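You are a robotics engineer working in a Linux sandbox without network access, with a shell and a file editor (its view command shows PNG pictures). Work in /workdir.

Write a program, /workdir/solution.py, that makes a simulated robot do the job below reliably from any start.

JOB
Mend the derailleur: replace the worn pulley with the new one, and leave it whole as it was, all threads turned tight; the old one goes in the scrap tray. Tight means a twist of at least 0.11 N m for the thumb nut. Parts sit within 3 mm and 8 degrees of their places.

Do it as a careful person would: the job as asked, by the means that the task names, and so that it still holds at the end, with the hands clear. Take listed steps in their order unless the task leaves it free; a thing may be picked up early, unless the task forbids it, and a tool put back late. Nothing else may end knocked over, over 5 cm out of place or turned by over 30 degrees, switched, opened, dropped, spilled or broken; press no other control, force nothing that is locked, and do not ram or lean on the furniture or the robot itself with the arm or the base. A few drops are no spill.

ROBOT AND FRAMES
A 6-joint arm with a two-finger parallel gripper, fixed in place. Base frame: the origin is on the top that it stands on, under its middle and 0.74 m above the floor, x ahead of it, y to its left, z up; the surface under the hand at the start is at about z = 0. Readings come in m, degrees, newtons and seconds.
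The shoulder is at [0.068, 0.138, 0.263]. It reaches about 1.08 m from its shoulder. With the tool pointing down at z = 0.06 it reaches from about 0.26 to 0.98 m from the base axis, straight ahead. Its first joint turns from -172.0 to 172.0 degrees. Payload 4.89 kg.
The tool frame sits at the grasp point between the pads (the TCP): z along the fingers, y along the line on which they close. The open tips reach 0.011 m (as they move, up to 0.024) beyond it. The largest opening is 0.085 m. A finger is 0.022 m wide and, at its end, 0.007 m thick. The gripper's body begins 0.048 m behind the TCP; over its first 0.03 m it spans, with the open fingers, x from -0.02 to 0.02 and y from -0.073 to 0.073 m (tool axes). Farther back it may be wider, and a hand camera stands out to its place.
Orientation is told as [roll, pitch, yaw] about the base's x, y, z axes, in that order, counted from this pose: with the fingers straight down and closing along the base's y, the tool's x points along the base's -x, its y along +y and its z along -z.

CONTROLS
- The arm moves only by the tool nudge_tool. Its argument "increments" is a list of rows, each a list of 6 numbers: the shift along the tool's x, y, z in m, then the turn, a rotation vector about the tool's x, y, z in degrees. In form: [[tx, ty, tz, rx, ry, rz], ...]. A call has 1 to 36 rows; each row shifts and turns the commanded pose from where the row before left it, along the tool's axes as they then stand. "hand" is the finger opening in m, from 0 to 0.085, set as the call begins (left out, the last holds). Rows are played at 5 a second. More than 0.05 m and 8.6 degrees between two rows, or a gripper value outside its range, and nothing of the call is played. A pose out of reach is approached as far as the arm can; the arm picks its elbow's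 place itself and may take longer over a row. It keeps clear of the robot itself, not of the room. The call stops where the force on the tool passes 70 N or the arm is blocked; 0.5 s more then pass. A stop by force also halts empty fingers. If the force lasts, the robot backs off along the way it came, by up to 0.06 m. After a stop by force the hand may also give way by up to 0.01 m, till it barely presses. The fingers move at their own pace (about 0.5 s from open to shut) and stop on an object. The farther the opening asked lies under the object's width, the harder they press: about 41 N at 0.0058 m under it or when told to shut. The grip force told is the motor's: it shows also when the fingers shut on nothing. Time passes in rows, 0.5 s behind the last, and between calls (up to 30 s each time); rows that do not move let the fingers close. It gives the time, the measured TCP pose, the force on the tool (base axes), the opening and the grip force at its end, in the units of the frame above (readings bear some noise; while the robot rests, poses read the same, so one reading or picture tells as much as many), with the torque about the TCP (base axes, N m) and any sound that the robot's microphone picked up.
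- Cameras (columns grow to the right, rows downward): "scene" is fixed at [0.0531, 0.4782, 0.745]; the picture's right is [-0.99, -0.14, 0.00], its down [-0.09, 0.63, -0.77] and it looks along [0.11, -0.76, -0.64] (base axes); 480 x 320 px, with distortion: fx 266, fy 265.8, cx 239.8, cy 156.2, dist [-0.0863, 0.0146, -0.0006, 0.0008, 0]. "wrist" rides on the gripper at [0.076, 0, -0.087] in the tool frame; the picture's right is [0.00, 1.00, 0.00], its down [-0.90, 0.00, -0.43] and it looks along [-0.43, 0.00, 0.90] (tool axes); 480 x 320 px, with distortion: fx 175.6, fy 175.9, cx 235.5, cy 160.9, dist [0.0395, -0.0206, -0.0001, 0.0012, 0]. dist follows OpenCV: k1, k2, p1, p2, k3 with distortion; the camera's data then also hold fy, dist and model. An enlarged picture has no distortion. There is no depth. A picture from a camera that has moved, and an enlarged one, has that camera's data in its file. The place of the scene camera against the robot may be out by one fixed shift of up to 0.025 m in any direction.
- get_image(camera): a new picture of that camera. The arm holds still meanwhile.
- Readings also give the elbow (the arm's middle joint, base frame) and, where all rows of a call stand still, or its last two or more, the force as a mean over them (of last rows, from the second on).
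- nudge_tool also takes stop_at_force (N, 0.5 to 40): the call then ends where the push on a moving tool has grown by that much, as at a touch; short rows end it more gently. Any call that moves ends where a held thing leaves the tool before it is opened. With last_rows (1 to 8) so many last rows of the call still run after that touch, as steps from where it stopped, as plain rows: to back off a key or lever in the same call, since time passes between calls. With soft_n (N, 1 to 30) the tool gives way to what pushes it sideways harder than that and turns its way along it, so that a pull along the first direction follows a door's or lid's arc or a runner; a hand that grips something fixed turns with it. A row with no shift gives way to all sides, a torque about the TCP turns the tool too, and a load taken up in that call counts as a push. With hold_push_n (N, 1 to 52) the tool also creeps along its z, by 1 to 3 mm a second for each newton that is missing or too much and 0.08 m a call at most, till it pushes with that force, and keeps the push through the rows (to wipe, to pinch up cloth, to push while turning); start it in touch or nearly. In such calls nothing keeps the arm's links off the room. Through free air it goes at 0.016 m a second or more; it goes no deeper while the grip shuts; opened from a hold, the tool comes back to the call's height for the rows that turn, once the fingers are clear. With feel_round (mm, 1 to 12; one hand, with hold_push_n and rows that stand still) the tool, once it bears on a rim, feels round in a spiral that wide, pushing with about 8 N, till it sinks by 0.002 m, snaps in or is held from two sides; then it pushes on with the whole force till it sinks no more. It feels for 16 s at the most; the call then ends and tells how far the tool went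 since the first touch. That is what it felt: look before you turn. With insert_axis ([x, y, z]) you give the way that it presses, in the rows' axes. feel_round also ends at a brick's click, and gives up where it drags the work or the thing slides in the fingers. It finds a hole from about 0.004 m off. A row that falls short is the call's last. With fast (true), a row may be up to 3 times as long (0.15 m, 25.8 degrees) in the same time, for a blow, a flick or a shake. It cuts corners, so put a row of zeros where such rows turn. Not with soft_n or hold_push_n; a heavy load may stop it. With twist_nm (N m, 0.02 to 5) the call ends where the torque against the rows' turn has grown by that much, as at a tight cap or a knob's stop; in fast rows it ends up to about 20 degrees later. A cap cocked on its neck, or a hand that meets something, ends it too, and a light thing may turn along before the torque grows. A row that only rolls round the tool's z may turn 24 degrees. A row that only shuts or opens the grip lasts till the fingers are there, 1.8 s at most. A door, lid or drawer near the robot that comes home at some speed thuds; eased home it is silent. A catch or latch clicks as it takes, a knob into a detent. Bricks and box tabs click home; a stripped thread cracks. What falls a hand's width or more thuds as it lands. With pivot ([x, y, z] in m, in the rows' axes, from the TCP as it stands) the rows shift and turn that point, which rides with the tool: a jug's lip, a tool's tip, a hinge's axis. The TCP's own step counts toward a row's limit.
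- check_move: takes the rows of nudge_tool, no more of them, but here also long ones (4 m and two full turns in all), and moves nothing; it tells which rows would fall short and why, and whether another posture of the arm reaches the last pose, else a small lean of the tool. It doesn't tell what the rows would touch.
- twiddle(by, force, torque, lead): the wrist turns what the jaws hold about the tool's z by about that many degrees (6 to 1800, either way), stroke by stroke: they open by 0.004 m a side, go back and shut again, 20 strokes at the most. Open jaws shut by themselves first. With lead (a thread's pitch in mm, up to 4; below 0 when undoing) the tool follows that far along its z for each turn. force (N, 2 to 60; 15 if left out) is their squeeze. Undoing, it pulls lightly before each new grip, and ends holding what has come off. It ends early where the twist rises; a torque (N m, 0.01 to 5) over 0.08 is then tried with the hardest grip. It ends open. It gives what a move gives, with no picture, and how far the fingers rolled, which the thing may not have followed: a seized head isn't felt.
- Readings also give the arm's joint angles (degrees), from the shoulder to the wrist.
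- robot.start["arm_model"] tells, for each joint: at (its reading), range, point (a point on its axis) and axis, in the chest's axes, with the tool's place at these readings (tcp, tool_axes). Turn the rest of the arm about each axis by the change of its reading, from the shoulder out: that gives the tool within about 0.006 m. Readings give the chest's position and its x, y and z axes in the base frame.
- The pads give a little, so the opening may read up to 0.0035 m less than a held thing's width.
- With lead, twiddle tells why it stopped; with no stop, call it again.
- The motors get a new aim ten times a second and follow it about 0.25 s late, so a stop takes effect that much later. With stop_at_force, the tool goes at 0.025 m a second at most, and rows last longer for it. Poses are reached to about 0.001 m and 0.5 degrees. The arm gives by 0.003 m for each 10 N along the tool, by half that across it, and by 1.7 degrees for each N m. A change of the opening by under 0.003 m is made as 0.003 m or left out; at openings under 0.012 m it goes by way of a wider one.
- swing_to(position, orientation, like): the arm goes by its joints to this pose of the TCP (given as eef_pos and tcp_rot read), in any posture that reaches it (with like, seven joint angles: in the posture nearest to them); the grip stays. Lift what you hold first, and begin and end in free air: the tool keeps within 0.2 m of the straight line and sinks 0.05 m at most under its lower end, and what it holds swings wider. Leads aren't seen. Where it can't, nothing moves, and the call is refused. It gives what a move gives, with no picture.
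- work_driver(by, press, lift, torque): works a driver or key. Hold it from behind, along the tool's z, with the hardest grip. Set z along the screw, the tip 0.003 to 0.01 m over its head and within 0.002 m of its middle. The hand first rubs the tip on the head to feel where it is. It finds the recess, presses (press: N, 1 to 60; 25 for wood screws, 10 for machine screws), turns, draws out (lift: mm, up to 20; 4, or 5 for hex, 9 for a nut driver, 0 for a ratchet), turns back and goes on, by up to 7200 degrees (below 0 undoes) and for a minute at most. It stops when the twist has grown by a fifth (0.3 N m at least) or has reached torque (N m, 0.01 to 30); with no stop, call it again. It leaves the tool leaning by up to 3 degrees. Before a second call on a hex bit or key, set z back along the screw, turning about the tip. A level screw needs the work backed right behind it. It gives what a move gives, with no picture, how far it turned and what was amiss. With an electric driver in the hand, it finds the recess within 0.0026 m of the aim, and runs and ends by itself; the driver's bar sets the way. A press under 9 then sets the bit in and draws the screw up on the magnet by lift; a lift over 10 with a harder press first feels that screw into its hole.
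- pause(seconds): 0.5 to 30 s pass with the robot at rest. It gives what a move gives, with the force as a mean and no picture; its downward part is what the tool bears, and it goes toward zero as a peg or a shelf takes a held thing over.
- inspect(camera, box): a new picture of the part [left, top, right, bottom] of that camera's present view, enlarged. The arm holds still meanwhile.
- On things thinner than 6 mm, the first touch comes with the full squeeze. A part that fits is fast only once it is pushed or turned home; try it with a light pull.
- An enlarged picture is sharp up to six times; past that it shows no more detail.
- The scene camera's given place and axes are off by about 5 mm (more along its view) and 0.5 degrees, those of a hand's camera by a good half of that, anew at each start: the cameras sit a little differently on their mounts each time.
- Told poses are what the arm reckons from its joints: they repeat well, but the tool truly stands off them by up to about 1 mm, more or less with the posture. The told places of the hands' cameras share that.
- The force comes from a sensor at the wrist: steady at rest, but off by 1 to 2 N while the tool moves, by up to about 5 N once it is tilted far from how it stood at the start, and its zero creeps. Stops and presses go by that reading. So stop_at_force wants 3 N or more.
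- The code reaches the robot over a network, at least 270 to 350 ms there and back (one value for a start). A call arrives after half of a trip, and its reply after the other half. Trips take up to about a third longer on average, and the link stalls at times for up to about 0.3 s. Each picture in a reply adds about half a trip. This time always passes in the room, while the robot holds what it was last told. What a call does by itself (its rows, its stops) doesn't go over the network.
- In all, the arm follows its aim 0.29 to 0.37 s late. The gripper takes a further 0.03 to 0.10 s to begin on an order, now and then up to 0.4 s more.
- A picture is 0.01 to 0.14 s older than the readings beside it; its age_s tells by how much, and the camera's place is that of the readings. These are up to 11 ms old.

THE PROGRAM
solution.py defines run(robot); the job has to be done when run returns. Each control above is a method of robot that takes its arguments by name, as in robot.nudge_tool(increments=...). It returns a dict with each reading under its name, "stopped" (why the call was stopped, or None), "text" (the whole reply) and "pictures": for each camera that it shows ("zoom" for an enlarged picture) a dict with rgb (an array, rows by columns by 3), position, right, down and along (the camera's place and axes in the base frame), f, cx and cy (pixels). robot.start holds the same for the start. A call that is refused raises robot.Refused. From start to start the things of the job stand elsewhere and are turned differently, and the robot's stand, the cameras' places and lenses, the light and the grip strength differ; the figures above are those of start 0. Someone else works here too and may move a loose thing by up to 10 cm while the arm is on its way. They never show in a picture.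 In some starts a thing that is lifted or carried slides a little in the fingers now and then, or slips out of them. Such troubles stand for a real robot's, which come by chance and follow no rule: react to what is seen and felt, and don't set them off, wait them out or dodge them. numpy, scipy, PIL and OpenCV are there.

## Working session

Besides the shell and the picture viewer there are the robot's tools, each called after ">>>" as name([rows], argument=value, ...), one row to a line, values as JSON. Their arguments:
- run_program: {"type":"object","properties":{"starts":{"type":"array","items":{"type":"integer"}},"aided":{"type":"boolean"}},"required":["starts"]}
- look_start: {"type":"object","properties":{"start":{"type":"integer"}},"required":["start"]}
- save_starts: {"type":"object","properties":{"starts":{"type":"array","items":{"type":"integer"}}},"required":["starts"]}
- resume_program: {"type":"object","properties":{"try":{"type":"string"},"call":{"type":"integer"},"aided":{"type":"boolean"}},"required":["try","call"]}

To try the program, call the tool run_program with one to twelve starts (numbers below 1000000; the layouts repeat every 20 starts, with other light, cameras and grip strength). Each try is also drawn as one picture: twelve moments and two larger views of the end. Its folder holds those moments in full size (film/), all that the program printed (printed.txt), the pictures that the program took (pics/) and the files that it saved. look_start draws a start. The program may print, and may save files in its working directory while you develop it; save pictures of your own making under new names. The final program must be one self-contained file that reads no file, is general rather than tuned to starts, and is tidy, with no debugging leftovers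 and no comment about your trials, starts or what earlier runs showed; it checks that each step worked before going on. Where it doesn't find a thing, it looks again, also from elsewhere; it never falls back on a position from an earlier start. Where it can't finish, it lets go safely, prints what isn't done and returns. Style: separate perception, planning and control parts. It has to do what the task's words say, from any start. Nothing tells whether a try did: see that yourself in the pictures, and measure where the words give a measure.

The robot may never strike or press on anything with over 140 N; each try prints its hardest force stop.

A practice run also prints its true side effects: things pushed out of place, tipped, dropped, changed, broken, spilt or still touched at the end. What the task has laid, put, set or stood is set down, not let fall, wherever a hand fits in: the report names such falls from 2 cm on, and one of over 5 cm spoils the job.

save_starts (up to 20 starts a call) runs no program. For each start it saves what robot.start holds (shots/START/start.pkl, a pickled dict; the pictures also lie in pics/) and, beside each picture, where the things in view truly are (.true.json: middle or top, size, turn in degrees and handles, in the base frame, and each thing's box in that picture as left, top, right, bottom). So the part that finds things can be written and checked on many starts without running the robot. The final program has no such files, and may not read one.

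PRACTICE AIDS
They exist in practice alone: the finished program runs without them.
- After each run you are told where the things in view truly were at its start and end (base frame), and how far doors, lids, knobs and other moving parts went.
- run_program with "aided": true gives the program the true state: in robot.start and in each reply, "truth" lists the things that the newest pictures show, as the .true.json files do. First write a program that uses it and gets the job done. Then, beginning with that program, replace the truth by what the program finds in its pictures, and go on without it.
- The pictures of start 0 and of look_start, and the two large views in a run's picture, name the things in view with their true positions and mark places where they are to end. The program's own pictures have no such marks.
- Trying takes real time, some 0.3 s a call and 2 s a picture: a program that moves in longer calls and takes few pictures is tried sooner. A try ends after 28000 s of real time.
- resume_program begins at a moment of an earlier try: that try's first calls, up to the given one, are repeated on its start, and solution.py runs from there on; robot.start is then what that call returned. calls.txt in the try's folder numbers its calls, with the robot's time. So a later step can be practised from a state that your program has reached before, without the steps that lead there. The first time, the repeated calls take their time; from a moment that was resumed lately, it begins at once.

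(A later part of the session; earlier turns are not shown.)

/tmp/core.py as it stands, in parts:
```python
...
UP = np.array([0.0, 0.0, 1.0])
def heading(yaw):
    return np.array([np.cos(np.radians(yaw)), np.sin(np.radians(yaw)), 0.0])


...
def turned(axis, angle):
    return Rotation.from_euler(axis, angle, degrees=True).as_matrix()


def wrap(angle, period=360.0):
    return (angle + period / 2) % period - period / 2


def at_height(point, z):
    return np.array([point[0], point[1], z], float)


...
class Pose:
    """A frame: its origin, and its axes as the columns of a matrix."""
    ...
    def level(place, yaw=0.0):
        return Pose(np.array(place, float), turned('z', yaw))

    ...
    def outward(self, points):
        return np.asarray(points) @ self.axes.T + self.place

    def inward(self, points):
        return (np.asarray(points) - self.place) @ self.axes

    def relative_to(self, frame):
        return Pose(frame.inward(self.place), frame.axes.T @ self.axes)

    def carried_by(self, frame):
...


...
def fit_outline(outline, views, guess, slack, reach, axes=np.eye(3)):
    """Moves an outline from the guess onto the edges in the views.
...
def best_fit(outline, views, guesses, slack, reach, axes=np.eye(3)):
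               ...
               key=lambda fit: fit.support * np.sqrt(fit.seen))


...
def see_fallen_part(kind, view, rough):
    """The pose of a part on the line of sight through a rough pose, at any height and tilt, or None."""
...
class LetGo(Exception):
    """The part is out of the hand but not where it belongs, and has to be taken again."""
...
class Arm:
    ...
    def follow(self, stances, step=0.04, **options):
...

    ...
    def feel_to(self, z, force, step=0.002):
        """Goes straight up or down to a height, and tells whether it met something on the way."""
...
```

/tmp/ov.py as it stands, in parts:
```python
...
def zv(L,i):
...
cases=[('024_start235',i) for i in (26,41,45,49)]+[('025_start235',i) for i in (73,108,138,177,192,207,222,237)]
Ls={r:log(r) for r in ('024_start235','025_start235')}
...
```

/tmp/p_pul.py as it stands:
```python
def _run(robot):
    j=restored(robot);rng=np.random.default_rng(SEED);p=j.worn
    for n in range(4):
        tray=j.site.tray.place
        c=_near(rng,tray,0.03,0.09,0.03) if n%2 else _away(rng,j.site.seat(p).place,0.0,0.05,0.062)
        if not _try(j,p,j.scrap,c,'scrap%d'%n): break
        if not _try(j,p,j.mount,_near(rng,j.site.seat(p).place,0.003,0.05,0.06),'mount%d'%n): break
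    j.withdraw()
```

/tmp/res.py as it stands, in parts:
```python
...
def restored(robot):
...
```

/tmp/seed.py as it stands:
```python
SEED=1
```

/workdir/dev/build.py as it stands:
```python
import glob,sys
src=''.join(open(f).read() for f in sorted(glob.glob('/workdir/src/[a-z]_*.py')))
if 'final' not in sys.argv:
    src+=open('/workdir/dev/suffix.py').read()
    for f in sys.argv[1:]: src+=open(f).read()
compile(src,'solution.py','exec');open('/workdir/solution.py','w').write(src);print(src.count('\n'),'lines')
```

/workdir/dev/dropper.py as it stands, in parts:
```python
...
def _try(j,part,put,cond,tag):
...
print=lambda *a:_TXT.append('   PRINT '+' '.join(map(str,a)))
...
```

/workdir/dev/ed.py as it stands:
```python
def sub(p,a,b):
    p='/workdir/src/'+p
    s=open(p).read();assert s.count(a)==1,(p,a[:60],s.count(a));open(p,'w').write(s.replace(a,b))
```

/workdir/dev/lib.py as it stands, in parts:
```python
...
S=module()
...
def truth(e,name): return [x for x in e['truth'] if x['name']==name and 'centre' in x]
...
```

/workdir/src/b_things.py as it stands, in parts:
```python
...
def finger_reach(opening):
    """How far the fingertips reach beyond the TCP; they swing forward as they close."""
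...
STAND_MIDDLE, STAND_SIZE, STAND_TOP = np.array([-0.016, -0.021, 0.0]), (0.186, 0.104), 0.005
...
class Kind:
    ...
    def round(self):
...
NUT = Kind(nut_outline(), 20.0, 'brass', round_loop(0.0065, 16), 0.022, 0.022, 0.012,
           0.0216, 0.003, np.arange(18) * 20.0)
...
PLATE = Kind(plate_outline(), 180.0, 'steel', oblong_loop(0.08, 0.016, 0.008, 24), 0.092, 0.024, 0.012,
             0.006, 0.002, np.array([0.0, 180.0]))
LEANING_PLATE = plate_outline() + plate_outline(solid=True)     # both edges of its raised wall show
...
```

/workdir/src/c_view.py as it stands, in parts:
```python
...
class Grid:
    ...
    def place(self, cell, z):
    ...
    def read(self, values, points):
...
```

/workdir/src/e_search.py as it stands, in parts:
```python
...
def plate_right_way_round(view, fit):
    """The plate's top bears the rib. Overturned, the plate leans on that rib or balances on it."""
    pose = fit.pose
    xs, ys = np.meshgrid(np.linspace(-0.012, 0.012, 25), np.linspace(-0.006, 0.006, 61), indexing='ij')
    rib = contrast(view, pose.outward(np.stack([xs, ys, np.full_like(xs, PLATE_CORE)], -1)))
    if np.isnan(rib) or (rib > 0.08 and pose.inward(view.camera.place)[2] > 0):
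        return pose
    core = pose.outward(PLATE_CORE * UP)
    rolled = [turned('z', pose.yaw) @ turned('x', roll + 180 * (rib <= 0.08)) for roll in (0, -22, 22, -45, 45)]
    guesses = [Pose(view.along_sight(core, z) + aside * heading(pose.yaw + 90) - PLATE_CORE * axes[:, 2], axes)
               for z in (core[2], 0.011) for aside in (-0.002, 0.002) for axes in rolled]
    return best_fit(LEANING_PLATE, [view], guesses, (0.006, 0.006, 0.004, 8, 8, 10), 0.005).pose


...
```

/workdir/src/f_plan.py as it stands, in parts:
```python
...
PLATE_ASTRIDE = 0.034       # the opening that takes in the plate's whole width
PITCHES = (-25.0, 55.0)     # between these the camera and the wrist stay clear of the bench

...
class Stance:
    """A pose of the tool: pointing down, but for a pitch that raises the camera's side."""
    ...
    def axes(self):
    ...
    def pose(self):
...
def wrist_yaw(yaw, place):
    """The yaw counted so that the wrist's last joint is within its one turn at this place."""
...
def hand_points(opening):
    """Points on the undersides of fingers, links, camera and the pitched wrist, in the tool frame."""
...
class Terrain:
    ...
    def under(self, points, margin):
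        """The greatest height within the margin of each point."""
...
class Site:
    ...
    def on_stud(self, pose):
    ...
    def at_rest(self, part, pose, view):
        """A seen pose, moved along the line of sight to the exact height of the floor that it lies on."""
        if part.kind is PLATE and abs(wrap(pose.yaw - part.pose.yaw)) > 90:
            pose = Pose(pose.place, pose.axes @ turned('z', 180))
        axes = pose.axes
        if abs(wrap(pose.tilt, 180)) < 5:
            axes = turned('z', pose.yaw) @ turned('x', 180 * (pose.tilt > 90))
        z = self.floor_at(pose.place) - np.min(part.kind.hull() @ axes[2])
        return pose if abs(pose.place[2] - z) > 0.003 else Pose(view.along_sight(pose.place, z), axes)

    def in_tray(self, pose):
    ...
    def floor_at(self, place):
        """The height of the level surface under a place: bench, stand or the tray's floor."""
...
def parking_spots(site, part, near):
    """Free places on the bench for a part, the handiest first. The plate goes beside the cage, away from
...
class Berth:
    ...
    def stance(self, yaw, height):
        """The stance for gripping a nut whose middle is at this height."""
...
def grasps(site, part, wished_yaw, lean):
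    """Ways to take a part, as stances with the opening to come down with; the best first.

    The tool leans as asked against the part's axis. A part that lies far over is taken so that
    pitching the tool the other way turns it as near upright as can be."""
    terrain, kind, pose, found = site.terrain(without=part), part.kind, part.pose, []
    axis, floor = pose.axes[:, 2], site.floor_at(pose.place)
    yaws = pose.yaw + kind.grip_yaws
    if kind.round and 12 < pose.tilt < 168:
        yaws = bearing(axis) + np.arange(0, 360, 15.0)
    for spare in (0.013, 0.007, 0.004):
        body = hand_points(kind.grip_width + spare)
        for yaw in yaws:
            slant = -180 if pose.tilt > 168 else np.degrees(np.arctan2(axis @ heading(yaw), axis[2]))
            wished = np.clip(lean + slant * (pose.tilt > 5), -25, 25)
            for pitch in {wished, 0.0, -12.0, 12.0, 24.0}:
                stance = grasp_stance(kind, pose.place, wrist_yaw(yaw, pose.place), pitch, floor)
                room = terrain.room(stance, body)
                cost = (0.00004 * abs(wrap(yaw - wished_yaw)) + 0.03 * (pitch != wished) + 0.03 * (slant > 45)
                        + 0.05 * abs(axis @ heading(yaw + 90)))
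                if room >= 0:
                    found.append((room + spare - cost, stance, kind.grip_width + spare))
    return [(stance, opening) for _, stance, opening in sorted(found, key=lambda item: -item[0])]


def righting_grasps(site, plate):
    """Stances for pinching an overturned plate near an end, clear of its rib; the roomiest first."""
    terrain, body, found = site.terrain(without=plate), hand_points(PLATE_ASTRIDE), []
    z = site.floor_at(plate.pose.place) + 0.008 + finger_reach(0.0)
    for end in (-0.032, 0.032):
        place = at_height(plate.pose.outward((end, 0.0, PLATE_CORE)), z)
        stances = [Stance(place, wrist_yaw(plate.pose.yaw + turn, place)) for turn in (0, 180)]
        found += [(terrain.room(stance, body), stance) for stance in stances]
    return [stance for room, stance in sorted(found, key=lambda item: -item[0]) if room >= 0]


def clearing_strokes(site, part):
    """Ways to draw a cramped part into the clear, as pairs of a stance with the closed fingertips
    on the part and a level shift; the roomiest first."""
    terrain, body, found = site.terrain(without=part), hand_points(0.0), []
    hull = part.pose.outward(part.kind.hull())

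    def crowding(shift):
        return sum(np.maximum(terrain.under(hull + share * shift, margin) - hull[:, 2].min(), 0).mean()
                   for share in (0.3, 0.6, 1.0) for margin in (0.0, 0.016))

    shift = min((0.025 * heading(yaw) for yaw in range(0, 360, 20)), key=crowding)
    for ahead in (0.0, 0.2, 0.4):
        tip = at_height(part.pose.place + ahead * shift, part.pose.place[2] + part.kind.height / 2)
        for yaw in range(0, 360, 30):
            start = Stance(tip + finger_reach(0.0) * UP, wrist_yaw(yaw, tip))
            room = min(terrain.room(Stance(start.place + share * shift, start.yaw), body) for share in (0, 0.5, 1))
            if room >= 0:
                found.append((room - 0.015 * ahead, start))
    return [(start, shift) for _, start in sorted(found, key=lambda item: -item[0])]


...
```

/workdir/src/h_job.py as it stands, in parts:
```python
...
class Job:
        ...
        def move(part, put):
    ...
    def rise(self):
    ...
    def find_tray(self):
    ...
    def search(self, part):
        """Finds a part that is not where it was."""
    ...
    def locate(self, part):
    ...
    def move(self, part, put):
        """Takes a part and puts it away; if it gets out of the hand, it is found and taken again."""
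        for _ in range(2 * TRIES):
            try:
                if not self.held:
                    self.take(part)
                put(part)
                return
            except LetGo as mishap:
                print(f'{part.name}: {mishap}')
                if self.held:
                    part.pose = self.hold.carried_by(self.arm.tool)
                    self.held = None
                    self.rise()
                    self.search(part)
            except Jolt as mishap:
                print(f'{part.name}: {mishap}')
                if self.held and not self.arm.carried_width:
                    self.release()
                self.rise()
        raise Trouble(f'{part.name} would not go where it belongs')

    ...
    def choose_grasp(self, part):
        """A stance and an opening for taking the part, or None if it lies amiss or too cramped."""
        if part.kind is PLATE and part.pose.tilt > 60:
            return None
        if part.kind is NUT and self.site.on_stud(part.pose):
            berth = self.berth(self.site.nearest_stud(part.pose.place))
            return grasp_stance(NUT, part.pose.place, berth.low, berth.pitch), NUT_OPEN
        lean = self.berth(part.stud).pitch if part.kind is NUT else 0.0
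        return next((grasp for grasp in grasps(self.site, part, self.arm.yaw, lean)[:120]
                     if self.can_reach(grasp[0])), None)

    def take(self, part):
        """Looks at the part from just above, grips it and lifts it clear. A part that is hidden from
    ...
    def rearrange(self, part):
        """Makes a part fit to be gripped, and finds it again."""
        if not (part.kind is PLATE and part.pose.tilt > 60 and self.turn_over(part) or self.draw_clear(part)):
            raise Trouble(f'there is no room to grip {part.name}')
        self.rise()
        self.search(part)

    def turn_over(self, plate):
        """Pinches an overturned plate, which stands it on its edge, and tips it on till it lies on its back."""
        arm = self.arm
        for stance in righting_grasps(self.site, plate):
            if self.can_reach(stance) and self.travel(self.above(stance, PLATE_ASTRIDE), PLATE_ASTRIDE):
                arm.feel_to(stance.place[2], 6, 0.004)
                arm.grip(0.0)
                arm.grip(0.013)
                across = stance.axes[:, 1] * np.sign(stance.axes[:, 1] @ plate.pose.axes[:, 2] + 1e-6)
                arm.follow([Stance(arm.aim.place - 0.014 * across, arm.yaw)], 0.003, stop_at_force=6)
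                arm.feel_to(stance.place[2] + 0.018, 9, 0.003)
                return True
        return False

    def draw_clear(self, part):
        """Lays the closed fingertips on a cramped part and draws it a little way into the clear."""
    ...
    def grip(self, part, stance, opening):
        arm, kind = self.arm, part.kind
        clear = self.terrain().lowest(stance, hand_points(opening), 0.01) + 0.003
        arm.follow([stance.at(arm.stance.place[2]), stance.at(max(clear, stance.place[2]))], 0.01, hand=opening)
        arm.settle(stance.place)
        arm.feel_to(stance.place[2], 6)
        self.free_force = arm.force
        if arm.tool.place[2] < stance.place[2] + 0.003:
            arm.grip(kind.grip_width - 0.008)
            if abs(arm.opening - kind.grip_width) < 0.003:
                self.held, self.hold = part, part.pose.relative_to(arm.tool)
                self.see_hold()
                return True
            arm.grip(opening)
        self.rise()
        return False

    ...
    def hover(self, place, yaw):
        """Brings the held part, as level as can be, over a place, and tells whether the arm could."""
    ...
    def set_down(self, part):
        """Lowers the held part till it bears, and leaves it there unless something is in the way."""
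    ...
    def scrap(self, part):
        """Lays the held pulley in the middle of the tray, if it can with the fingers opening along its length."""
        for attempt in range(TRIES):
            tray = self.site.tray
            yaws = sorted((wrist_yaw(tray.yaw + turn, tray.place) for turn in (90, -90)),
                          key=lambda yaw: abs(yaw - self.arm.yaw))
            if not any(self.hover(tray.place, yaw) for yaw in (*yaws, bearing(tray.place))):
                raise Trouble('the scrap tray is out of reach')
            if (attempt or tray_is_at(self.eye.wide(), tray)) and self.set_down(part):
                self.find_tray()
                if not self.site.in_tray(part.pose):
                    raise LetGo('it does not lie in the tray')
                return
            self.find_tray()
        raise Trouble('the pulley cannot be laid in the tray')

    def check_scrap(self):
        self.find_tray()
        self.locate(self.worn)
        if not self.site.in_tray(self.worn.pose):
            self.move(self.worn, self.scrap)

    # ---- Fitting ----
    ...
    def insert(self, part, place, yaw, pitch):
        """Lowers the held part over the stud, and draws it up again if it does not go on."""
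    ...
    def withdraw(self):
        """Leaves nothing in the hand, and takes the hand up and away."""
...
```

```bash
cd /workdir && python - <<'E'
import sys;sys.path.insert(0,'dev')
from ed import sub
sub('e_search.py','''for z in (core[2], 0.011) for aside in (-0.002, 0.002) for axes in rolled]''','''for z in {max(core[2], 0.011), 0.011} for aside in (-0.004, 0.0, 0.004) for axes in rolled]''')
sub('f_plan.py','''    z = site.floor_at(plate.pose.place) + 0.008 + finger_reach(0.0)
''','''    z = site.floor_at(plate.pose.place) + (0.008 if plate.pose.tilt < 165 else 0.003) + finger_reach(0.0)
''')
sub('h_job.py','''        """Pinches an overturned plate, which stands it on its edge, and tips it on till it lies on its back."""''','''        """Pinches an overturned plate, which stands it on its edge, and tips it on till it lies on its back.
        One that balances on its rib is only tipped into leaning, and needs a second turn."""''')
sub('h_job.py','''                arm.grip(0.013)
                across = stance.axes[:, 1] * np.sign(stance.axes[:, 1] @ plate.pose.axes[:, 2] + 1e-6)
                arm.follow([Stance(arm.aim.place - 0.014 * across, arm.yaw)], 0.003, stop_at_force=6)
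                arm.feel_to(stance.place[2] + 0.018, 9, 0.003)
''','''                arm.grip(arm.opening + 0.011)
                across = stance.axes[:, 1] * np.sign(stance.axes[:, 1] @ plate.pose.axes[:, 2] + 1e-6)
                arm.follow([Stance(arm.aim.place - 0.016 * across + 0.008 * UP, arm.yaw)], 0.003, stop_at_force=6)
                arm.feel_to(stance.place[2] + 0.022, 9, 0.003)
''')
E
python /tmp/ov2.py | awk 'NR%2'; python dev/mkres.py 018_start235; python dev/mkres.py 018_start235 344; cat > /tmp/p_plate.py <<'E'
def _at(rng,j,z,lo=0.012,hi=0.03):
    y=rng.uniform(lo,hi)
    return lambda j,p: abs(j.site.frame.inward(p.place)[1]-y)<0.01 and p.place[2]>z
def _run(robot):
    j=restored(robot);rng=np.random.default_rng(SEED);p=j.plate
    for nut in j.nuts:
        if not j.site.on_stud(nut.pose):
            j.take(nut);j.site.floor_at,f=(lambda p:STAND_TOP),j.site.floor_at
            spots=parking_spots(j.site,nut,j.site.frame.place);j.site.floor_at=f
            j.hover(spots[0],j.arm.yaw);j.set_down(nut)
    for n in range(4):
        if not _try(j,p,j.park,_at(rng,j,0.066),'park%d'%n): break
        if not _try(j,p,j.mount,_at(rng,j,0.066),'mount%d'%n): break
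    j.withdraw()
E
echo SEED=2 > /tmp/seed.py; python dev/build.py /tmp/res.py dev/dropper.py /tmp/seed.py /tmp/p_plate.py; grep -n "^#" runs/018_start235/steps.txt | cut -c1-120
```

```text
024 26 135 fallen ([-0.9, -0.0, 1.6], 134, [0.72, 0.09, -0.69])
025 73 158 fallen ([-0.8, 0.1, -0.8], 160, [0.27, 0.21, -0.94])
025 108 180 plain ([-0.2, -0.7, 0.7], 179, [0.01, 0.0, -1.0])
025 138 135 fallen ([-0.4, 0.0, 0.5], 135, [-0.5, -0.5, -0.7])
025 177 135 fallen ([-6.1, -6.5, -2.2], 140, [-0.43, -0.48, -0.76])
025 192 135 fallen ([-0.9, -0.7, 1.1], 140, [0.46, 0.44, -0.77])
025 207 135 fallen ([-0.7, -0.2, 2.3], 133, [0.54, 0.49, -0.69])
025 222 135 fallen ([-1.0, -0.4, 0.9], 148, [0.38, 0.37, -0.84])
025 237 90 fallen None
[5, 11, 32, 131, 231, 253, 256, 281, 303, 344, 457, 582, 586, 588]
1996 lines
1:#1 t0 find_derailleur() -> None
3:#6 t4 survey() -> None tray P[669.2, -625.1, 0.0] y135.1 t0.1
8:#12 t15 measure_derailleur() -> None mount [0.8, 0.3, -4.5, -0.2, 2.5, -0.1] P[445.5, -431.6, 0.0] y-44.6 t0.0
9:#33 t35 move(first thumb nut, g) -> None
22:#132 t233 move(second thumb nut, g) -> None
35:#232 t428 move(cage plate, g) -> None
46:#254 t456 find_tray() -> None tray P[671.1, -631.1, -0.1] y135.4 t0.2
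48:#257 t462 move(worn pulley, g) -> None
61:#282 t497 move(new pulley, g) -> None
72:#304 t532 move(cage plate, g) -> None
91:#345 t583 move(second thumb nut, g) -> None
104:#458 t795 move(first thumb nut, g) -> None
117:#583 t1023 check_scrap() -> None
121:#587 t1029 withdraw() -> None
```

```bash
cd /workdir && cat > /tmp/ov3.py <<'E'
import sys;sys.path.insert(0,'/workdir/dev')
from lib import *
exec(open('/tmp/ov.py').read().split("O=S.PLATE")[0])
bf=S.best_fit
def spy(outline,views,guesses,slack,reach,axes=np.eye(3)):
    if outline is S.LEANING_PLATE:
        fs=[S.fit_outline(outline,views,g,slack,reach) for g in guesses]
        for g,f in zip(guesses,fs):
            if abs(g.tilt-135)<2: print('   ',np.round((g.place-t['centre'])*1e3,1),np.round(g.axes[:,2],1),'%.1f'%S.wrap(g.yaw-t['yaw'],180),'->','%.2f'%f.support,np.round((f.pose.place-t['centre'])*1e3,1),round(f.pose.tilt))
    return bf(outline,views,guesses,slack,reach,axes)
S.best_fit=spy
for r,i in cases[7:9]:
    L=Ls[r];v=zv(L,i);t=truth(L[i][2],'cage plate')[0]
    g=S.Pose.level(S.at_height(np.array(t['centre'])+(0.002,-0.002,0),0.012),t['yaw'])
    print(i);p=S.see_fallen_part(S.PLATE,v,g)
E
python /tmp/ov3.py
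```

```text
177
    [1.4 2.9 1.8] [ 0.5  0.5 -0.7] 0.3 -> 0.57 [-0.6  0.2 -2.7] 143
    [-2.8 -1.9  1.8] [-0.5 -0.5 -0.7] 0.3 -> 0.66 [-4.3 -4.6  0.8] 135
    [-1.2 -0.1  1.8] [ 0.5  0.5 -0.7] 0.3 -> 0.61 [-1.5 -1.9 -1.4] 143
    [-5.5 -4.8  1.8] [-0.5 -0.5 -0.7] 0.3 -> 0.52 [-5.6 -6.   2.1] 140
    [-3.9 -3.1  1.8] [ 0.5  0.5 -0.7] 0.3 -> 0.58 [-3.9 -1.  -0.7] 133
    [-8.1 -7.8  1.8] [-0.5 -0.5 -0.7] 0.3 -> 0.70 [-6.1 -6.5 -2.2] 140
192
    [2.4 2.8 6.9] [ 0.5  0.5 -0.7] -0.1 -> 0.64 [-0.   0.8  2.9] 140
    [-2.2 -1.6  6.9] [-0.5 -0.5 -0.7] -0.1 -> 0.45 [-2.9 -3.6  2.4] 130
    [-0.5  0.   6.9] [ 0.5  0.5 -0.7] -0.1 -> 0.78 [-0.9 -0.6  4.6] 138
    [-5.1 -4.4  6.9] [-0.5 -0.5 -0.7] -0.1 -> 0.46 [-5.2 -4.9  6.6] 140
    [-3.4 -2.8  6.9] [ 0.5  0.5 -0.7] -0.1 -> 0.52 [-4.3 -3.8  8.5] 159
    [-7.9 -7.2  6.9] [-0.5 -0.5 -0.7] -0.1 -> 0.59 [-5.6 -5.5  6.8] 136
    [3.3 2.1 1.8] [ 0.5  0.5 -0.7] -0.1 -> 0.65 [0.1 0.7 1.8] 141
    [-1.3 -2.3  1.8] [-0.5 -0.5 -0.7] -0.1 -> 0.51 [-2.3 -3.3 -1. ] 127
    [ 0.4 -0.7  1.8] [ 0.5  0.5 -0.7] -0.1 -> 0.79 [-0.9 -0.7  1.1] 140
    [-4.2 -5.1  1.8] [-0.5 -0.5 -0.7] -0.1 -> 0.38 [-5.  -4.8  5.1] 139
    [-2.5 -3.4  1.8] [ 0.5  0.5 -0.7] -0.1 -> 0.29 [-1.5 -3.8  1.6] 139
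    [-7.1 -7.8  1.8] [-0.5 -0.5 -0.7] -0.1 -> 0.64 [-5.8 -4.8  2.3] 136
```

```bash
cd /workdir && python - <<'E'
import sys;sys.path.insert(0,'dev')
from ed import sub
sub('e_search.py','''for z in {max(core[2], 0.011), 0.011} for aside in (-0.004, 0.0, 0.004) for axes in rolled]
    return best_fit(LEANING_PLATE, [view], guesses, (0.006, 0.006, 0.004, 8, 8, 10), 0.005).pose''','''for z in {max(core[2], 0.01), 0.01} for aside in np.linspace(-0.004, 0.004, 5) for axes in rolled]
    pose = best_fit(LEANING_PLATE, [view], guesses, (0.003, 0.003, 0.001, 1, 1, 3), 0.003).pose
    return fit_outline(LEANING_PLATE, [view], pose, (0.003, 0.003, 0.003, 8, 8, 3), 0.0015).pose''')
E
time python /tmp/ov2.py; python dev/build.py /tmp/res.py dev/dropper.py /tmp/seed.py /tmp/p_plate.py; sed -n 72,90p runs/018_start235/steps.txt | cut -c1-150
```

```text
024 26 135 fallen ([-0.9, -0.0, 1.4], 134, [0.72, 0.09, -0.69])
024 26 135 fallen ([-0.9, -0.0, 1.4], 134, [0.72, 0.09, -0.69])
025 73 158 fallen ([-0.8, 0.3, -2.1], 160, [0.29, 0.18, -0.94])
025 73 158 fallen ([-0.8, 0.3, -2.1], 160, [0.29, 0.17, -0.94])
025 108 180 plain ([-0.2, -0.7, 0.7], 179, [0.01, 0.0, -1.0])
025 108 180 plain ([-0.2, -0.7, 0.7], 179, [0.01, 0.0, -1.0])
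025 138 135 fallen ([-0.4, 0.0, 0.6], 135, [-0.5, -0.5, -0.7])
025 138 135 fallen ([-0.4, 0.0, 0.6], 135, [-0.5, -0.5, -0.7])
025 177 135 fallen ([-0.6, -0.4, 0.3], 134, [0.48, 0.53, -0.7])
025 177 135 fallen ([-0.6, -0.4, 0.3], 134, [0.48, 0.53, -0.7])
025 192 135 fallen ([-0.1, 0.2, 1.0], 134, [0.51, 0.5, -0.7])
025 192 135 fallen ([-0.1, 0.2, 1.0], 134, [0.51, 0.5, -0.7])
025 207 135 fallen ([-0.7, -0.3, 1.1], 134, [0.54, 0.48, -0.69])
025 207 135 fallen ([-0.7, -0.3, 1.1], 134, [0.54, 0.48, -0.69])
025 222 135 fallen ([-0.4, -0.1, 0.6], 134, [0.52, 0.49, -0.7])
025 222 135 fallen ([-0.4, -0.1, 0.6], 134, [0.52, 0.49, -0.7])
025 237 90 fallen None
025 237 90 fallen None
1997 lines
#304 t532 move(cage plate, g) -> None
 #304 t532 take(cage plate) !! LetGo('it slipped out of the fingers')
  #307 t537 spot(cage plate, P[535.2, -316.1, 6.0] y-44.3 t0.0) -> P[535.2, -316.3, 6.0] y-44.3 t0.0
  #309 t537 grip(cage plate, S[535.2, -316.3, 28.4] y-44.3 p0, 0.019) -> True
   #315 t546 see_hold() -> True hold [-0.5, -0.4, 21.9] world P[534.8, -316.7, 6.1] y-44.1 t0.3 F[0.1, 0.46, -0.07] w0.0059 g32.7
  #316 t546 lift() !! LetGo('it slipped out of the fingers')
 #318 t552 search(cage plate) -> None
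  #321 t554 sight_part(cage plate, , [534.8, -316.8, 0.0]) -> [P[526.0, -316.8, 12.0] y136.0 t0.0, P[483.6, -435.1, 12.0] y136.0 t0.0, P[356.6, -382.1
  #323 t557 spot(cage plate, P[526.0, -316.8, 12.0] y136.0 t0.0) -> P[527.7, -318.3, 6.0] y-45.9 t0.0
 #324 t557 take(cage plate) -> None
  #327 t560 spot(cage plate, P[527.7, -318.3, 6.0] y-45.9 t0.0) -> P[528.0, -318.2, 6.0] y-45.9 t0.0
  #329 t560 grip(cage plate, S[528.0, -318.2, 28.4] y-45.9 p0, 0.019) -> True
   #332 t566 see_hold() -> True hold [-0.1, -0.5, 22.6] world P[527.4, -318.5, 6.3] y-45.4 t0.3 F[-0.42, 0.54, -0.76] w0.0059 g32.5
  #333 t566 lift() -> True
 #334 t570 mount(cage plate) -> None
  #337 t573 see_hold() -> True hold [0.5, -0.5, 22.4] world P[444.7, -431.0, 69.1] y-45.6 t0.3 F[-0.4, 0.1, -0.2] w0.0059 g32.5
  #338 t573 insert(cage plate, [445.6, -431.5, 49.0], -45.45, 0) -> True
   #341 t580 see_hold() -> True hold [0.0, -0.4, 22.4] world P[445.6, -431.2, 49.0] y-45.0 t0.2 F[-1.5, 0.2, 0.3] w0.0059 g32.5
  #344 t583 spot(cage plate, P[445.6, -431.2, 49.0] y-45.0 t0.2) -> P[445.4, -431.1, 49.0] y-44.7 t0.4
real	0m22.602s
user	0m22.567s
sys	0m0.067s
```

>>> resume_program(try="018_start235", call=344, aided=true)

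```text
start 235: the program ran to its end; ended at 1059 s after 345 calls; force stops 0; side effects: none; picture: runs/026_start235/film.png
truly, at the start (base frame, m): upper pulley middle [0.421, -0.407, 0.038], turned 135.0 degrees; new pulley middle [0.582, -0.54, 0.005], turned -88.0 degrees; cage plate middle [0.445, -0.431, 0.049], turned 135.0 degrees; thumb nut middle [0.47, -0.455, 0.052], turned 135.0 degrees; thumb nut middle [0.421, -0.407, 0.052], turned 135.0 degrees; worn pulley middle [0.47, -0.455, 0.038], turned 135.0 degrees; scrap tray top [0.672, -0.629, 0.004], turned 135.0 degrees; leaflet middle [0.188, -0.478, 0.133], turned 139.0 degrees
truly, at the end (base frame, m): upper pulley middle [0.422, -0.407, 0.038], turned 142.0 degrees; new pulley middle [0.47, -0.456, 0.038], turned -167.0 degrees; cage plate middle [0.507, -0.417, 0.006], turned 126.0 degrees; thumb nut middle [0.58, -0.451, 0.006], turned 150.0 degrees; thumb nut middle [0.423, -0.297, 0.006], turned 149.0 degrees; worn pulley middle [0.671, -0.63, 0.009], turned -159.0 degrees; scrap tray top [0.672, -0.629, 0.004], turned 135.0 degrees; scrap tray middle [0.672, -0.629, 0.014], turned 135.0 degrees; leaflet middle [0.188, -0.478, 0.133], turned 139.0 degrees
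```

```bash
cd /workdir && python dev/drops.py 026_start235 | head -70
```

```text
DROP the cage plate at P[0.0, 15.8, 69.1] y0.0 t0.4
PRINT the cage plate: it slipped out of the fingers
   #71 spot P[499.7, -360.1, 6.4] y-17.3 t134.7 TRUE [500, -360, 6] t135
#72 t668 turn_over(cage plate) -> True
RESULT park0 the cage plate ok
#106 t714 move(cage plate, g) !! Trouble('the cage plate could not be taken')
DROP the cage plate at P[-2.9, 19.2, 69.1] y-0.3 t0.2
PRINT the cage plate: it slipped out of the fingers
   #127 spot P[469.7, -403.1, 6.0] y-43.4 t180.0 TRUE [470, -403, 6] t180
#128 t740 take(cage plate) !! Trouble('the cage plate could not be taken')
#128 t740 turn_over(cage plate) -> False
#128 t740 draw_clear(cage plate) -> True
   #139 spot P[488.4, -388.1, 6.0] y-43.3 t180.0 TRUE [488, -387, 6] t180
#140 t760 turn_over(cage plate) -> True
   #154 spot P[487.7, -388.2, 6.0] y-42.5 t180.0 TRUE [488, -388, 6] t180
#155 t784 turn_over(cage plate) -> True
   #169 spot P[487.7, -388.9, 6.0] y-40.0 t180.0 TRUE [488, -389, 6] t180
#170 t805 turn_over(cage plate) -> False
#170 t805 draw_clear(cage plate) -> True
   #181 spot P[512.4, -389.0, 6.0] y-40.0 t180.0 TRUE [513, -389, 6] t180
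#182 t824 turn_over(cage plate) -> True
   #196 spot P[509.4, -393.7, 6.0] y-26.5 t180.0 TRUE [510, -394, 6] t180
#197 t847 turn_over(cage plate) -> True
   #211 spot P[507.1, -398.0, 6.0] y-37.2 t180.0 
#212 t867 turn_over(cage plate) -> True
   #226 spot P[503.9, -401.2, 6.0] y-47.5 t180.0 TRUE [504, -401, 6] t180
#227 t888 turn_over(cage plate) -> True
   #241 spot P[501.4, -404.9, 6.0] y-36.2 t180.0 TRUE [502, -405, 6] t180
#242 t911 turn_over(cage plate) -> False
#242 t911 draw_clear(cage plate) -> True
   #253 spot P[524.2, -397.3, 6.0] y-36.2 t180.0 TRUE [524, -397, 6] t180
#254 t929 turn_over(cage plate) -> True
   #268 spot P[521.7, -401.0, 6.0] y-25.8 t180.0 TRUE [522, -401, 6] t180
#269 t951 turn_over(cage plate) -> True
   #283 spot P[519.1, -404.7, 6.0] y-35.3 t180.0 TRUE [520, -404, 6] t180
#284 t971 turn_over(cage plate) -> True
   #298 spot P[516.0, -407.8, 6.0] y-45.8 t180.0 TRUE [516, -408, 6] t180
#299 t991 turn_over(cage plate) -> True
   #313 spot P[513.0, -411.5, 6.0] y-35.0 t180.0 
#314 t1013 turn_over(cage plate) -> True
   #328 spot P[509.9, -414.8, 6.0] y-43.9 t180.0 TRUE [510, -414, 6] t180
#329 t1033 turn_over(cage plate) -> True
   #343 spot P[506.2, -417.5, 6.0] y-53.5 t180.0 TRUE [507, -417, 6] t180
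RESULT mount0 the cage plate FAIL the cage plate could not be taken
```

```bash
cd /workdir && python - <<'E'
import sys;sys.path.insert(0,'dev')
from ed import sub
sub('f_plan.py','''    z = site.floor_at(plate.pose.place) + (0.008 if plate.pose.tilt < 165 else 0.003) + finger_reach(0.0)
''','''    z = site.floor_at(plate.pose.place) + 0.008 + finger_reach(0.0)
''')
sub('f_plan.py','''    on the part and a level shift; the roomiest first."""
    terrain, body, found = site.terrain(without=part), hand_points(0.0), []
    hull = part.pose.outward(part.kind.hull())
''','''    on the part and a level shift; the roomiest first. A plate that balances on its rib is drawn
    by one long edge, which rolls it off the rib."""
    terrain, body, found = site.terrain(without=part), hand_points(0.0), []
    hull = part.pose.outward(part.kind.hull())
    ways, leads, yaws = np.arange(0, 360, 20), (0.0, 0.005, 0.01), np.arange(0, 360, 30)
    if part.kind is PLATE and part.pose.tilt > BALANCED:
        ways, leads, yaws = part.pose.yaw + np.array([90, -90]), (0.0155,), part.pose.yaw + np.array([0, 180])
''')
sub('f_plan.py','''    def crowding(shift):
        return sum(np.maximum(terrain.under(hull + share * shift, margin) - hull[:, 2].min(), 0).mean()
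                   for share in (0.3, 0.6, 1.0) for margin in (0.0, 0.016))

    shift = min((0.025 * heading(yaw) for yaw in range(0, 360, 20)), key=crowding)
    for ahead in (0.0, 0.2, 0.4):
        tip = at_height(part.pose.place + ahead * shift, part.pose.place[2] + part.kind.height / 2)
        for yaw in range(0, 360, 30):
            start = Stance(tip + finger_reach(0.0) * UP, wrist_yaw(yaw, tip))
            room = min(terrain.room(Stance(start.place + share * shift, start.yaw), body) for share in (0, 0.5, 1))
            if room >= 0:
                found.append((room - 0.015 * ahead, start))
''','''    def crowding(way):
        return sum(np.maximum(terrain.under(hull + distance * way, margin) - hull[:, 2].min(), 0).mean()
                   for distance in (0.008, 0.016, 0.025) for margin in (0.0, 0.016))

    way = min((heading(yaw) for yaw in ways), key=crowding)
    shift = 0.025 * way
    for lead in leads:
        tip = at_height(part.pose.place + lead * way, part.pose.place[2] + part.kind.height / 2)
        for yaw in yaws:
            start = Stance(tip + finger_reach(0.0) * UP, wrist_yaw(yaw, tip))
            room = min(terrain.room(Stance(start.place + share * shift, start.yaw), body) for share in (0, 0.5, 1))
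            if room >= 0:
                found.append((room - 0.6 * lead, start))
''')
sub('f_plan.py','''PITCHES = (''','''OVERTURNED, BALANCED = 60, 168      # tilts from which a part leans on its top, or rests level on it
PITCHES = (''')
sub('f_plan.py','''    if kind.round and 12 < pose.tilt < 168:''','''    if kind.round and 12 < pose.tilt < BALANCED:''')
sub('f_plan.py','''slant = -180 if pose.tilt > 168 else''','''slant = -180 if pose.tilt > BALANCED else''')
sub('h_job.py','''        if part.kind is PLATE and part.pose.tilt > 60:
            return None''','''        if part.kind is PLATE and part.pose.tilt > OVERTURNED:
            return None''')
sub('h_job.py','''        if not (part.kind is PLATE and part.pose.tilt > 60 and self.turn_over(part) or self.draw_clear(part)):
''','''        leaning = part.kind is PLATE and OVERTURNED < part.pose.tilt <= BALANCED
        if not (leaning and self.turn_over(part) or self.draw_clear(part)):
''')
sub('h_job.py','''till it lies on its back.
        One that balances on its rib is only tipped into leaning, and needs a second turn."""''','''till it lies on its back."""''')
E
python dev/build.py /tmp/res.py dev/dropper.py /tmp/seed.py /tmp/p_plate.py
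```

```text
2003 lines
```

>>> resume_program(try="018_start235", call=344, aided=true)

```text
start 235: the program ran to its end; ended at 1256 s after 547 calls; force stops 0; side effects: none; picture: runs/027_start235/film.png
truly, at the start (base frame, m): upper pulley middle [0.421, -0.407, 0.038], turned 135.0 degrees; new pulley middle [0.582, -0.54, 0.005], turned -88.0 degrees; cage plate middle [0.445, -0.431, 0.049], turned 135.0 degrees; thumb nut middle [0.47, -0.455, 0.052], turned 135.0 degrees; thumb nut middle [0.421, -0.407, 0.052], turned 135.0 degrees; worn pulley middle [0.47, -0.455, 0.038], turned 135.0 degrees; scrap tray top [0.672, -0.629, 0.004], turned 135.0 degrees; leaflet middle [0.188, -0.478, 0.133], turned 139.0 degrees
truly, at the end (base frame, m): upper pulley middle [0.421, -0.408, 0.038], turned 136.0 degrees; new pulley middle [0.47, -0.455, 0.038], turned 178.0 degrees; cage plate middle [0.446, -0.431, 0.049], turned 135.0 degrees; thumb nut middle [0.58, -0.452, 0.006], turned 149.0 degrees; thumb nut middle [0.423, -0.297, 0.006], turned 149.0 degrees; worn pulley middle [0.671, -0.63, 0.009], turned -159.0 degrees; scrap tray top [0.672, -0.629, 0.004], turned 135.0 degrees; leaflet middle [0.188, -0.478, 0.133], turned 139.0 degrees; scrap tray middle [0.672, -0.629, 0.014], turned 135.0 degrees
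```

```bash
cd /workdir && python dev/drops.py 027_start235 | head -70
```

```text
DROP the cage plate at P[0.0, 15.8, 69.1] y0.2 t0.6
PRINT the cage plate: it slipped out of the fingers
   #71 spot P[517.8, -361.0, 6.4] y-55.7 t134.8 TRUE [518, -361, 6] t135
#72 t668 turn_over(cage plate) -> True
RESULT park0 the cage plate ok
DROP the cage plate at P[0.8, 18.0, 69.2] y-0.4 t0.2
PRINT the cage plate: it slipped out of the fingers
   #130 spot P[525.2, -374.3, 6.8] y-65.9 t134.8 TRUE [526, -374, 6] t135
#131 t742 turn_over(cage plate) -> True
RESULT mount0 the cage plate ok
DROP the cage plate at P[-0.6, 31.7, 69.6] y-0.2 t0.7
PRINT the cage plate: it slipped out of the fingers
   #193 spot P[500.7, -387.4, 6.0] y-30.1 t180.0 TRUE [501, -387, 6] t180
#194 t820 draw_clear(cage plate) -> True
   #204 spot P[502.8, -384.4, 6.8] y-29.9 t134.8 TRUE [503, -384, 6] t135
#205 t834 turn_over(cage plate) -> True
RESULT park1 the cage plate ok
DROP the cage plate at P[1.3, 16.8, 69.3] y-0.4 t0.3
PRINT the cage plate: it slipped out of the fingers
   #266 spot P[536.4, -390.1, 6.0] y-88.7 t180.0 
#267 t914 draw_clear(cage plate) -> True
   #277 spot P[540.5, -389.5, 7.5] y-88.3 t133.9 TRUE [541, -390, 6] t135
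#278 t928 turn_over(cage plate) -> True
RESULT mount1 the cage plate ok
DROP the cage plate at P[-0.9, 15.9, 69.1] y0.0 t0.2
PRINT the cage plate: it slipped out of the fingers
   #337 spot P[512.7, -359.0, 7.9] y-23.8 t5.4 TRUE [515, -359, 6] t0
RESULT park2 the cage plate ok
PRINT the cage plate: it slipped out of the fingers
DROP the cage plate at P[-0.2, 20.0, 69.1] y-0.5 t0.2
PRINT the cage plate: it slipped out of the fingers
RESULT mount2 the cage plate ok
DROP the cage plate at P[-0.6, 15.9, 69.2] y0.2 t0.3
PRINT the cage plate: it slipped out of the fingers
PRINT the cage plate: it slipped out of the fingers
RESULT park3 the cage plate ok
DROP the cage plate at P[-0.5, 17.5, 69.1] y-0.3 t0.3
PRINT the cage plate: it slipped out of the fingers
   #513 spot None TRUE [546, -366, 6] t0
RESULT mount3 the cage plate ok
```

```bash
cd /workdir && cp -r src /tmp/src_v3 && python dev/mkres.py 018_start235 256 && echo SEED=1 > /tmp/seed.py && python dev/build.py /tmp/res.py dev/dropper.py /tmp/seed.py /tmp/p_pul.py
```

```text
1997 lines
```

>>> resume_program(try="018_start235", call=256, aided=true)

```text
start 235: the program ran to its end; ended at 753 s after 230 calls; force stops 0; side effects: jw scrap was pushed out of place; picture: runs/028_start235/film.png
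truly, at the start (base frame, m): upper pulley middle [0.421, -0.407, 0.038], turned 135.0 degrees; new pulley middle [0.582, -0.54, 0.005], turned -88.0 degrees; cage plate middle [0.445, -0.431, 0.049], turned 135.0 degrees; thumb nut middle [0.47, -0.455, 0.052], turned 135.0 degrees; thumb nut middle [0.421, -0.407, 0.052], turned 135.0 degrees; worn pulley middle [0.47, -0.455, 0.038], turned 135.0 degrees; scrap tray top [0.672, -0.629, 0.004], turned 135.0 degrees; leaflet middle [0.188, -0.478, 0.133], turned 139.0 degrees
truly, at the end (base frame, m): upper pulley middle [0.421, -0.407, 0.038], turned 135.0 degrees; new pulley middle [0.582, -0.54, 0.005], turned -88.0 degrees; cage plate middle [0.536, -0.316, 0.006], turned 135.0 degrees; thumb nut middle [0.523, -0.389, 0.006], turned 149.0 degrees; thumb nut middle [0.475, -0.341, 0.006], turned 149.0 degrees; worn pulley middle [0.445, -0.227, 0.01], turned -175.0 degrees; scrap tray top [0.472, -0.247, 0.006], turned 135.0 degrees; scrap tray middle [0.471, -0.246, 0.016], turned 135.0 degrees; leaflet middle [0.188, -0.478, 0.133], turned 139.0 degrees
```

```bash
cd /workdir && python dev/drops.py 028_start235 | head -70
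```

```text
DROP the worn pulley at P[71.6, 2.1, 68.1] y58.6 t0.2
PRINT the worn pulley: it slipped out of the fingers
RESULT scrap0 the worn pulley ok
DROP the worn pulley at P[72.2, 2.5, 68.0] y105.5 t1.3
PRINT the worn pulley: it slipped out of the fingers
   #75 spot P[519.1, -473.2, 9.2] y21.7 t17.9 TRUE [519, -473, 9] t18
   #79 spot P[518.5, -472.3, 12.5] y21.7 t18.0 TRUE [519, -473, 9] t18
#81 t559 grip(worn pulley, S[522.4, -476.1, 29.0] y-44.2 p18, 0.0615) -> False
   #92 spot P[518.8, -472.5, 12.5] y21.8 t18.1 TRUE [520, -473, 9] t18
#94 t576 grip(worn pulley, S[522.7, -476.2, 29.0] y-43.9 p18, 0.0615) -> False
   #102 spot P[519.3, -473.1, 9.2] y21.9 t17.9 TRUE [519, -473, 9] t18
#104 t588 grip(worn pulley, S[523.8, -475.6, 25.8] y-28.9 p17, 0.0615) -> True
PRINT the worn pulley: it slipped out of the fingers
RESULT mount0 the worn pulley ok
#142 t640 move(worn pulley, g) !! Trouble('the scrap tray is not to be found')
DROP the worn pulley at P[263.5, 14.1, 44.9] y169.8 t0.1
PRINT the worn pulley: it slipped out of the fingers
#177 t689 scrap(worn pulley) !! Trouble('the scrap tray is not to be found')
#181 t691 find_tray() !! Trouble('the scrap tray is not to be found')
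RESULT scrap1 the worn pulley FAIL the scrap tray is not to be found
#217 t735 set_down(worn pulley) -> False
```

```bash
cd /workdir && awk '/#142 t640/{f=1} f' runs/028_start235/steps.txt | cut -c1-200 | head -60
```

```text
#142 t640 move(worn pulley, g) !! Trouble('the scrap tray is not to be found')
 #142 t640 take(worn pulley) -> None
  #145 t643 spot(worn pulley, P[468.9, -454.9, 38.2] y62.0 t0.3) -> P[468.6, -455.0, 38.3] y62.0 t0.4
  #147 t643 grip(worn pulley, S[468.6, -455.0, 55.6] y-28.0 p0, 0.0615) -> True
   #153 t652 see_hold() -> True hold [-0.1, -0.0, 17.3] world P[468.8, -454.7, 38.4] y62.1 t0.2 F[0.06, -0.39, 0.12] w0.0488 g26.9
  #154 t652 lift() -> True
 #155 t656 scrap(worn pulley) !! LetGo('it slipped out of the fingers')
  #155 t656 hover([672.1, -631.8, -0.7], 45.54) !! LetGo('it slipped out of the fingers')
   DROP the worn pulley at P[263.5, 14.1, 44.9] y169.8 t0.1
   PRINT the worn pulley: it slipped out of the fingers
 #161 t665 search(worn pulley) -> None
  #164 t668 sight_part(worn pulley, , [643.2, -606.3, 0.0]) -> [P[646.7, -609.9, 12.0] y0.0 t0.0, P[853.2, -316.9, 12.0] y0.0 t0.0]
  #166 t670 spot(worn pulley, P[646.7, -609.9, 12.0] y0.0 t0.0) -> P[646.9, -609.1, 9.0] y-7.4 t0.0
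 #167 t670 take(worn pulley) -> None
  #170 t673 spot(worn pulley, P[646.9, -609.1, 9.0] y-7.4 t0.0) -> P[646.9, -608.9, 9.0] y-7.4 t0.0
  #172 t673 grip(worn pulley, S[646.9, -608.9, 26.4] y49.9 p0, 0.0615) -> True
   #175 t685 see_hold() -> True hold [-0.9, -1.9, 18.4] world P[648.5, -609.3, 8.1] y-6.4 t0.8 F[-0.17, 0.15, 0.01] w0.0512 g32.8
  #176 t685 lift() -> True
 #177 t689 scrap(worn pulley) !! Trouble('the scrap tray is not to be found')
  #177 t689 hover([672.1, -631.8, -0.7], 45.54) -> True
  #181 t691 find_tray() !! Trouble('the scrap tray is not to be found')
   #184 t694 sight_tray(, [672.1, -631.8, -0.7]) -> None
   #187 t697 sight_tray(, [672.1, -631.8, -0.7]) -> None
   #190 t704 sight_tray(, [501.6, -374.6, 0.0]) -> None
   #193 t709 sight_tray(, [623.0, -536.4, 0.0]) -> None
   #196 t714 sight_tray(, [671.1, -345.1, 0.0]) -> None
   #199 t720 sight_tray(, [460.6, -558.8, 0.0]) -> None
   #202 t726 sight_tray(, [444.2, -261.9, 0.0]) -> None
RESULT scrap1 the worn pulley FAIL the scrap tray is not to be found
#214 t726 withdraw() -> None
 #214 t726 park(worn pulley) -> None
  #214 t726 hover([444.4, -261.8, 0.0], 45.5) -> True
  #217 t735 set_down(worn pulley) -> False
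   #217 t735 see_hold() -> True hold [-0.7, -1.2, 18.3] world P[443.8, -261.8, 41.7] y22.1 t0.7 F[-0.4, -0.1, -2.0] w0.0512 g32.7
  #220 t739 hover([444.4, -225.8, 0.0], 45.5) -> True
  #223 t742 set_down(worn pulley) -> True
   #223 t742 see_hold() -> True hold [-0.2, -1.9, 18.0] world P[444.3, -226.7, 41.7] y22.1 t1.1 F[-0.3, -0.3, -2.5] w0.0512 g32.8
   #228 t749 spot(worn pulley, P[444.5, -226.9, 9.1] y22.0 t0.6) -> P[444.9, -227.2, 8.5] y22.1 t1.6
cpu 18 s
```

View /workdir/runs/028_start235/film.png

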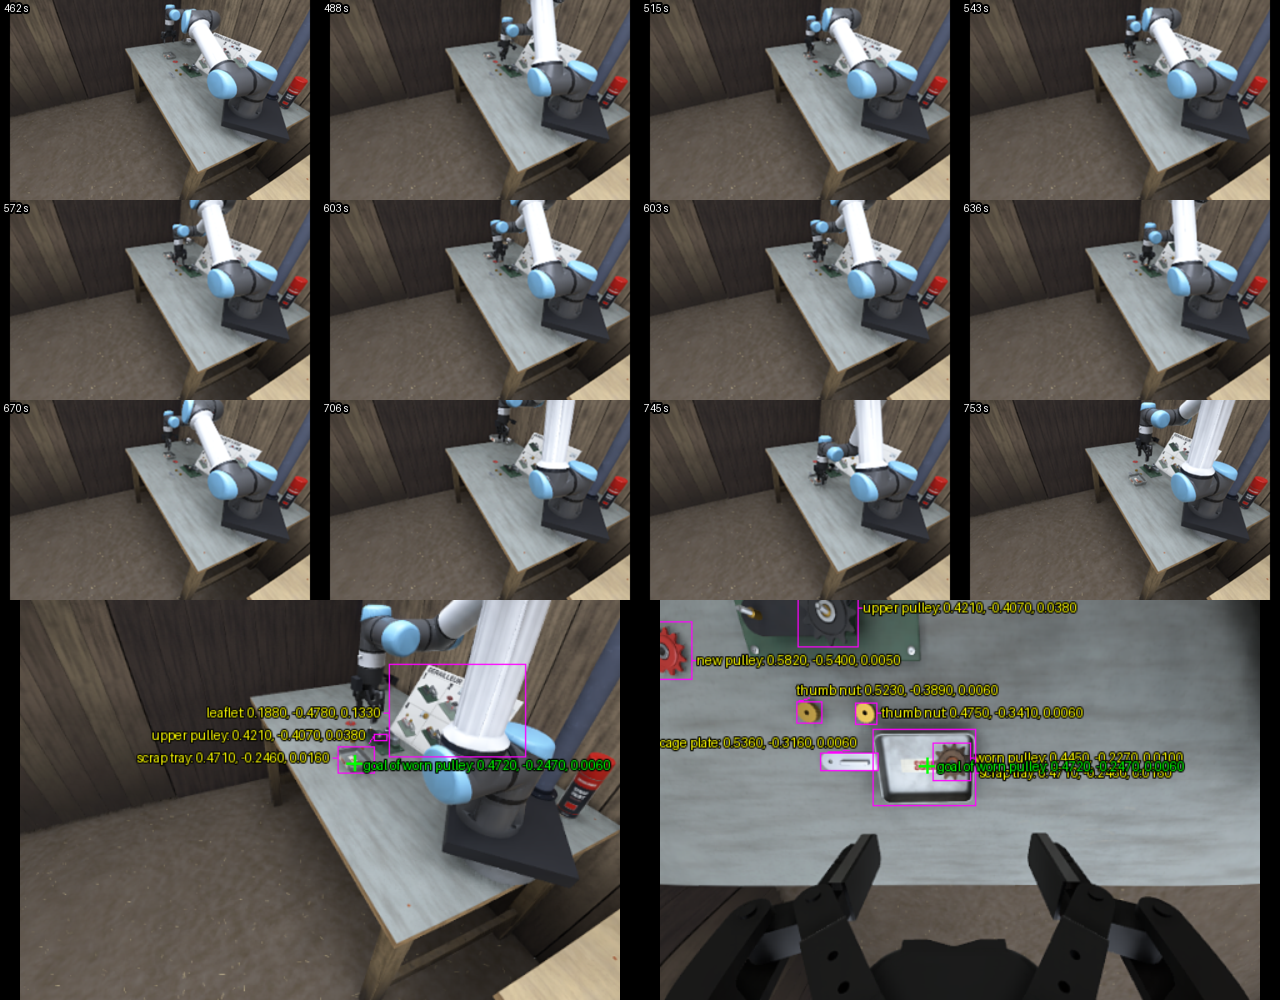

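```bash
cd /workdir && grep -h -A1 " grip(" runs/01[348]*/steps.txt runs/02*/steps.txt | grep -B1 see_hold | grep -v "^--" | paste - - | sed -E 's/.*grip\(([a-z ]+),.* w([0-9.]+) g.*/\1 \2/' | grep -v "#" | awk '{k=$(NF-1); v=$NF; if(!(k in lo)||v<lo[k])lo[k]=v; if(v>hi[k])hi[k]=v; n[k]++; h[k" "v]++} END{for(k in lo)print k,lo[k],hi[k],n[k]; for(x in h) if (x ~ /pulley/) print x,h[x]}' | sort | head -40
```

```text
nut 0.0215 0.0218 105
plate 0.0059 0.0061 60
pulley 0.0483 0.0512 44
pulley 0.0483 1
pulley 0.0484 3
pulley 0.0485 5
pulley 0.0486 4
pulley 0.0487 4
pulley 0.0488 23
pulley 0.0489 2
pulley 0.0490 1
pulley 0.0512 1
```

```bash
cd /workdir && python - <<'E'
import sys;sys.path.insert(0,'dev')
from ed import sub
sub('f_plan.py','''        body = hand_points(kind.grip_width + spare)
        for yaw in yaws:''','''        body = np.vstack([hand_points(kind.grip_width + spare), hand_points(kind.grip_width + 0.001)])
        for yaw in yaws:''')
sub('f_plan.py','''            axes = turned('z', pose.yaw) @ turned('x', 180 * (pose.tilt > 90))
''','''            axes = turned('z', pose.yaw) @ turned('x', 180 * (pose.tilt > 90))
        elif part.kind is not NUT:
            return pose
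''')
sub('h_job.py','''            if abs(arm.opening - kind.grip_width) < 0.003:''','''            if -0.003 < arm.opening - kind.grip_width < 0.0015:''')
sub('h_job.py','''                    self.rise()
                    self.search(part)
            except Jolt''','''                    self.rise()
                    self.search(part)
                    if put == self.scrap and self.is_scrapped(part):
                        return
            except Jolt''')
sub('h_job.py','''                self.find_tray()
                if not self.site.in_tray(part.pose):
                    raise LetGo('it does not lie in the tray')''','''                if not self.is_scrapped(part):
                    raise LetGo('it does not lie in the tray')''')
sub('h_job.py','''    def check_scrap(self):
        self.find_tray()
        self.locate(self.worn)
        if not self.site.in_tray(self.worn.pose):
            self.move(self.worn, self.scrap)
''','''    def is_scrapped(self, part):
        """Looks at the tray and the part, and tells whether the part lies in it."""
        before = self.site.tray
        self.find_tray()
        if before.inward(part.pose.place)[:2] @ before.inward(part.pose.place)[:2] < 0.03 ** 2:
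            part.pose = part.pose.relative_to(before).carried_by(self.site.tray)
        self.locate(part)
        return self.site.in_tray(part.pose)

    def check_scrap(self):
        if not self.is_scrapped(self.worn):
            self.move(self.worn, self.scrap)
''')
E
grep -n "in_tray" -A3 src/f_plan.py | head
```

```text
158:    def in_tray(self, pose):
159-        inside = np.abs(self.tray.inward(pose.place)[:2]) < np.array(TRAY_SIZE) / 2 - 0.015
160-        return bool(inside.all()) and pose.place[2] < TRAY_RIM - 0.008
161-
```

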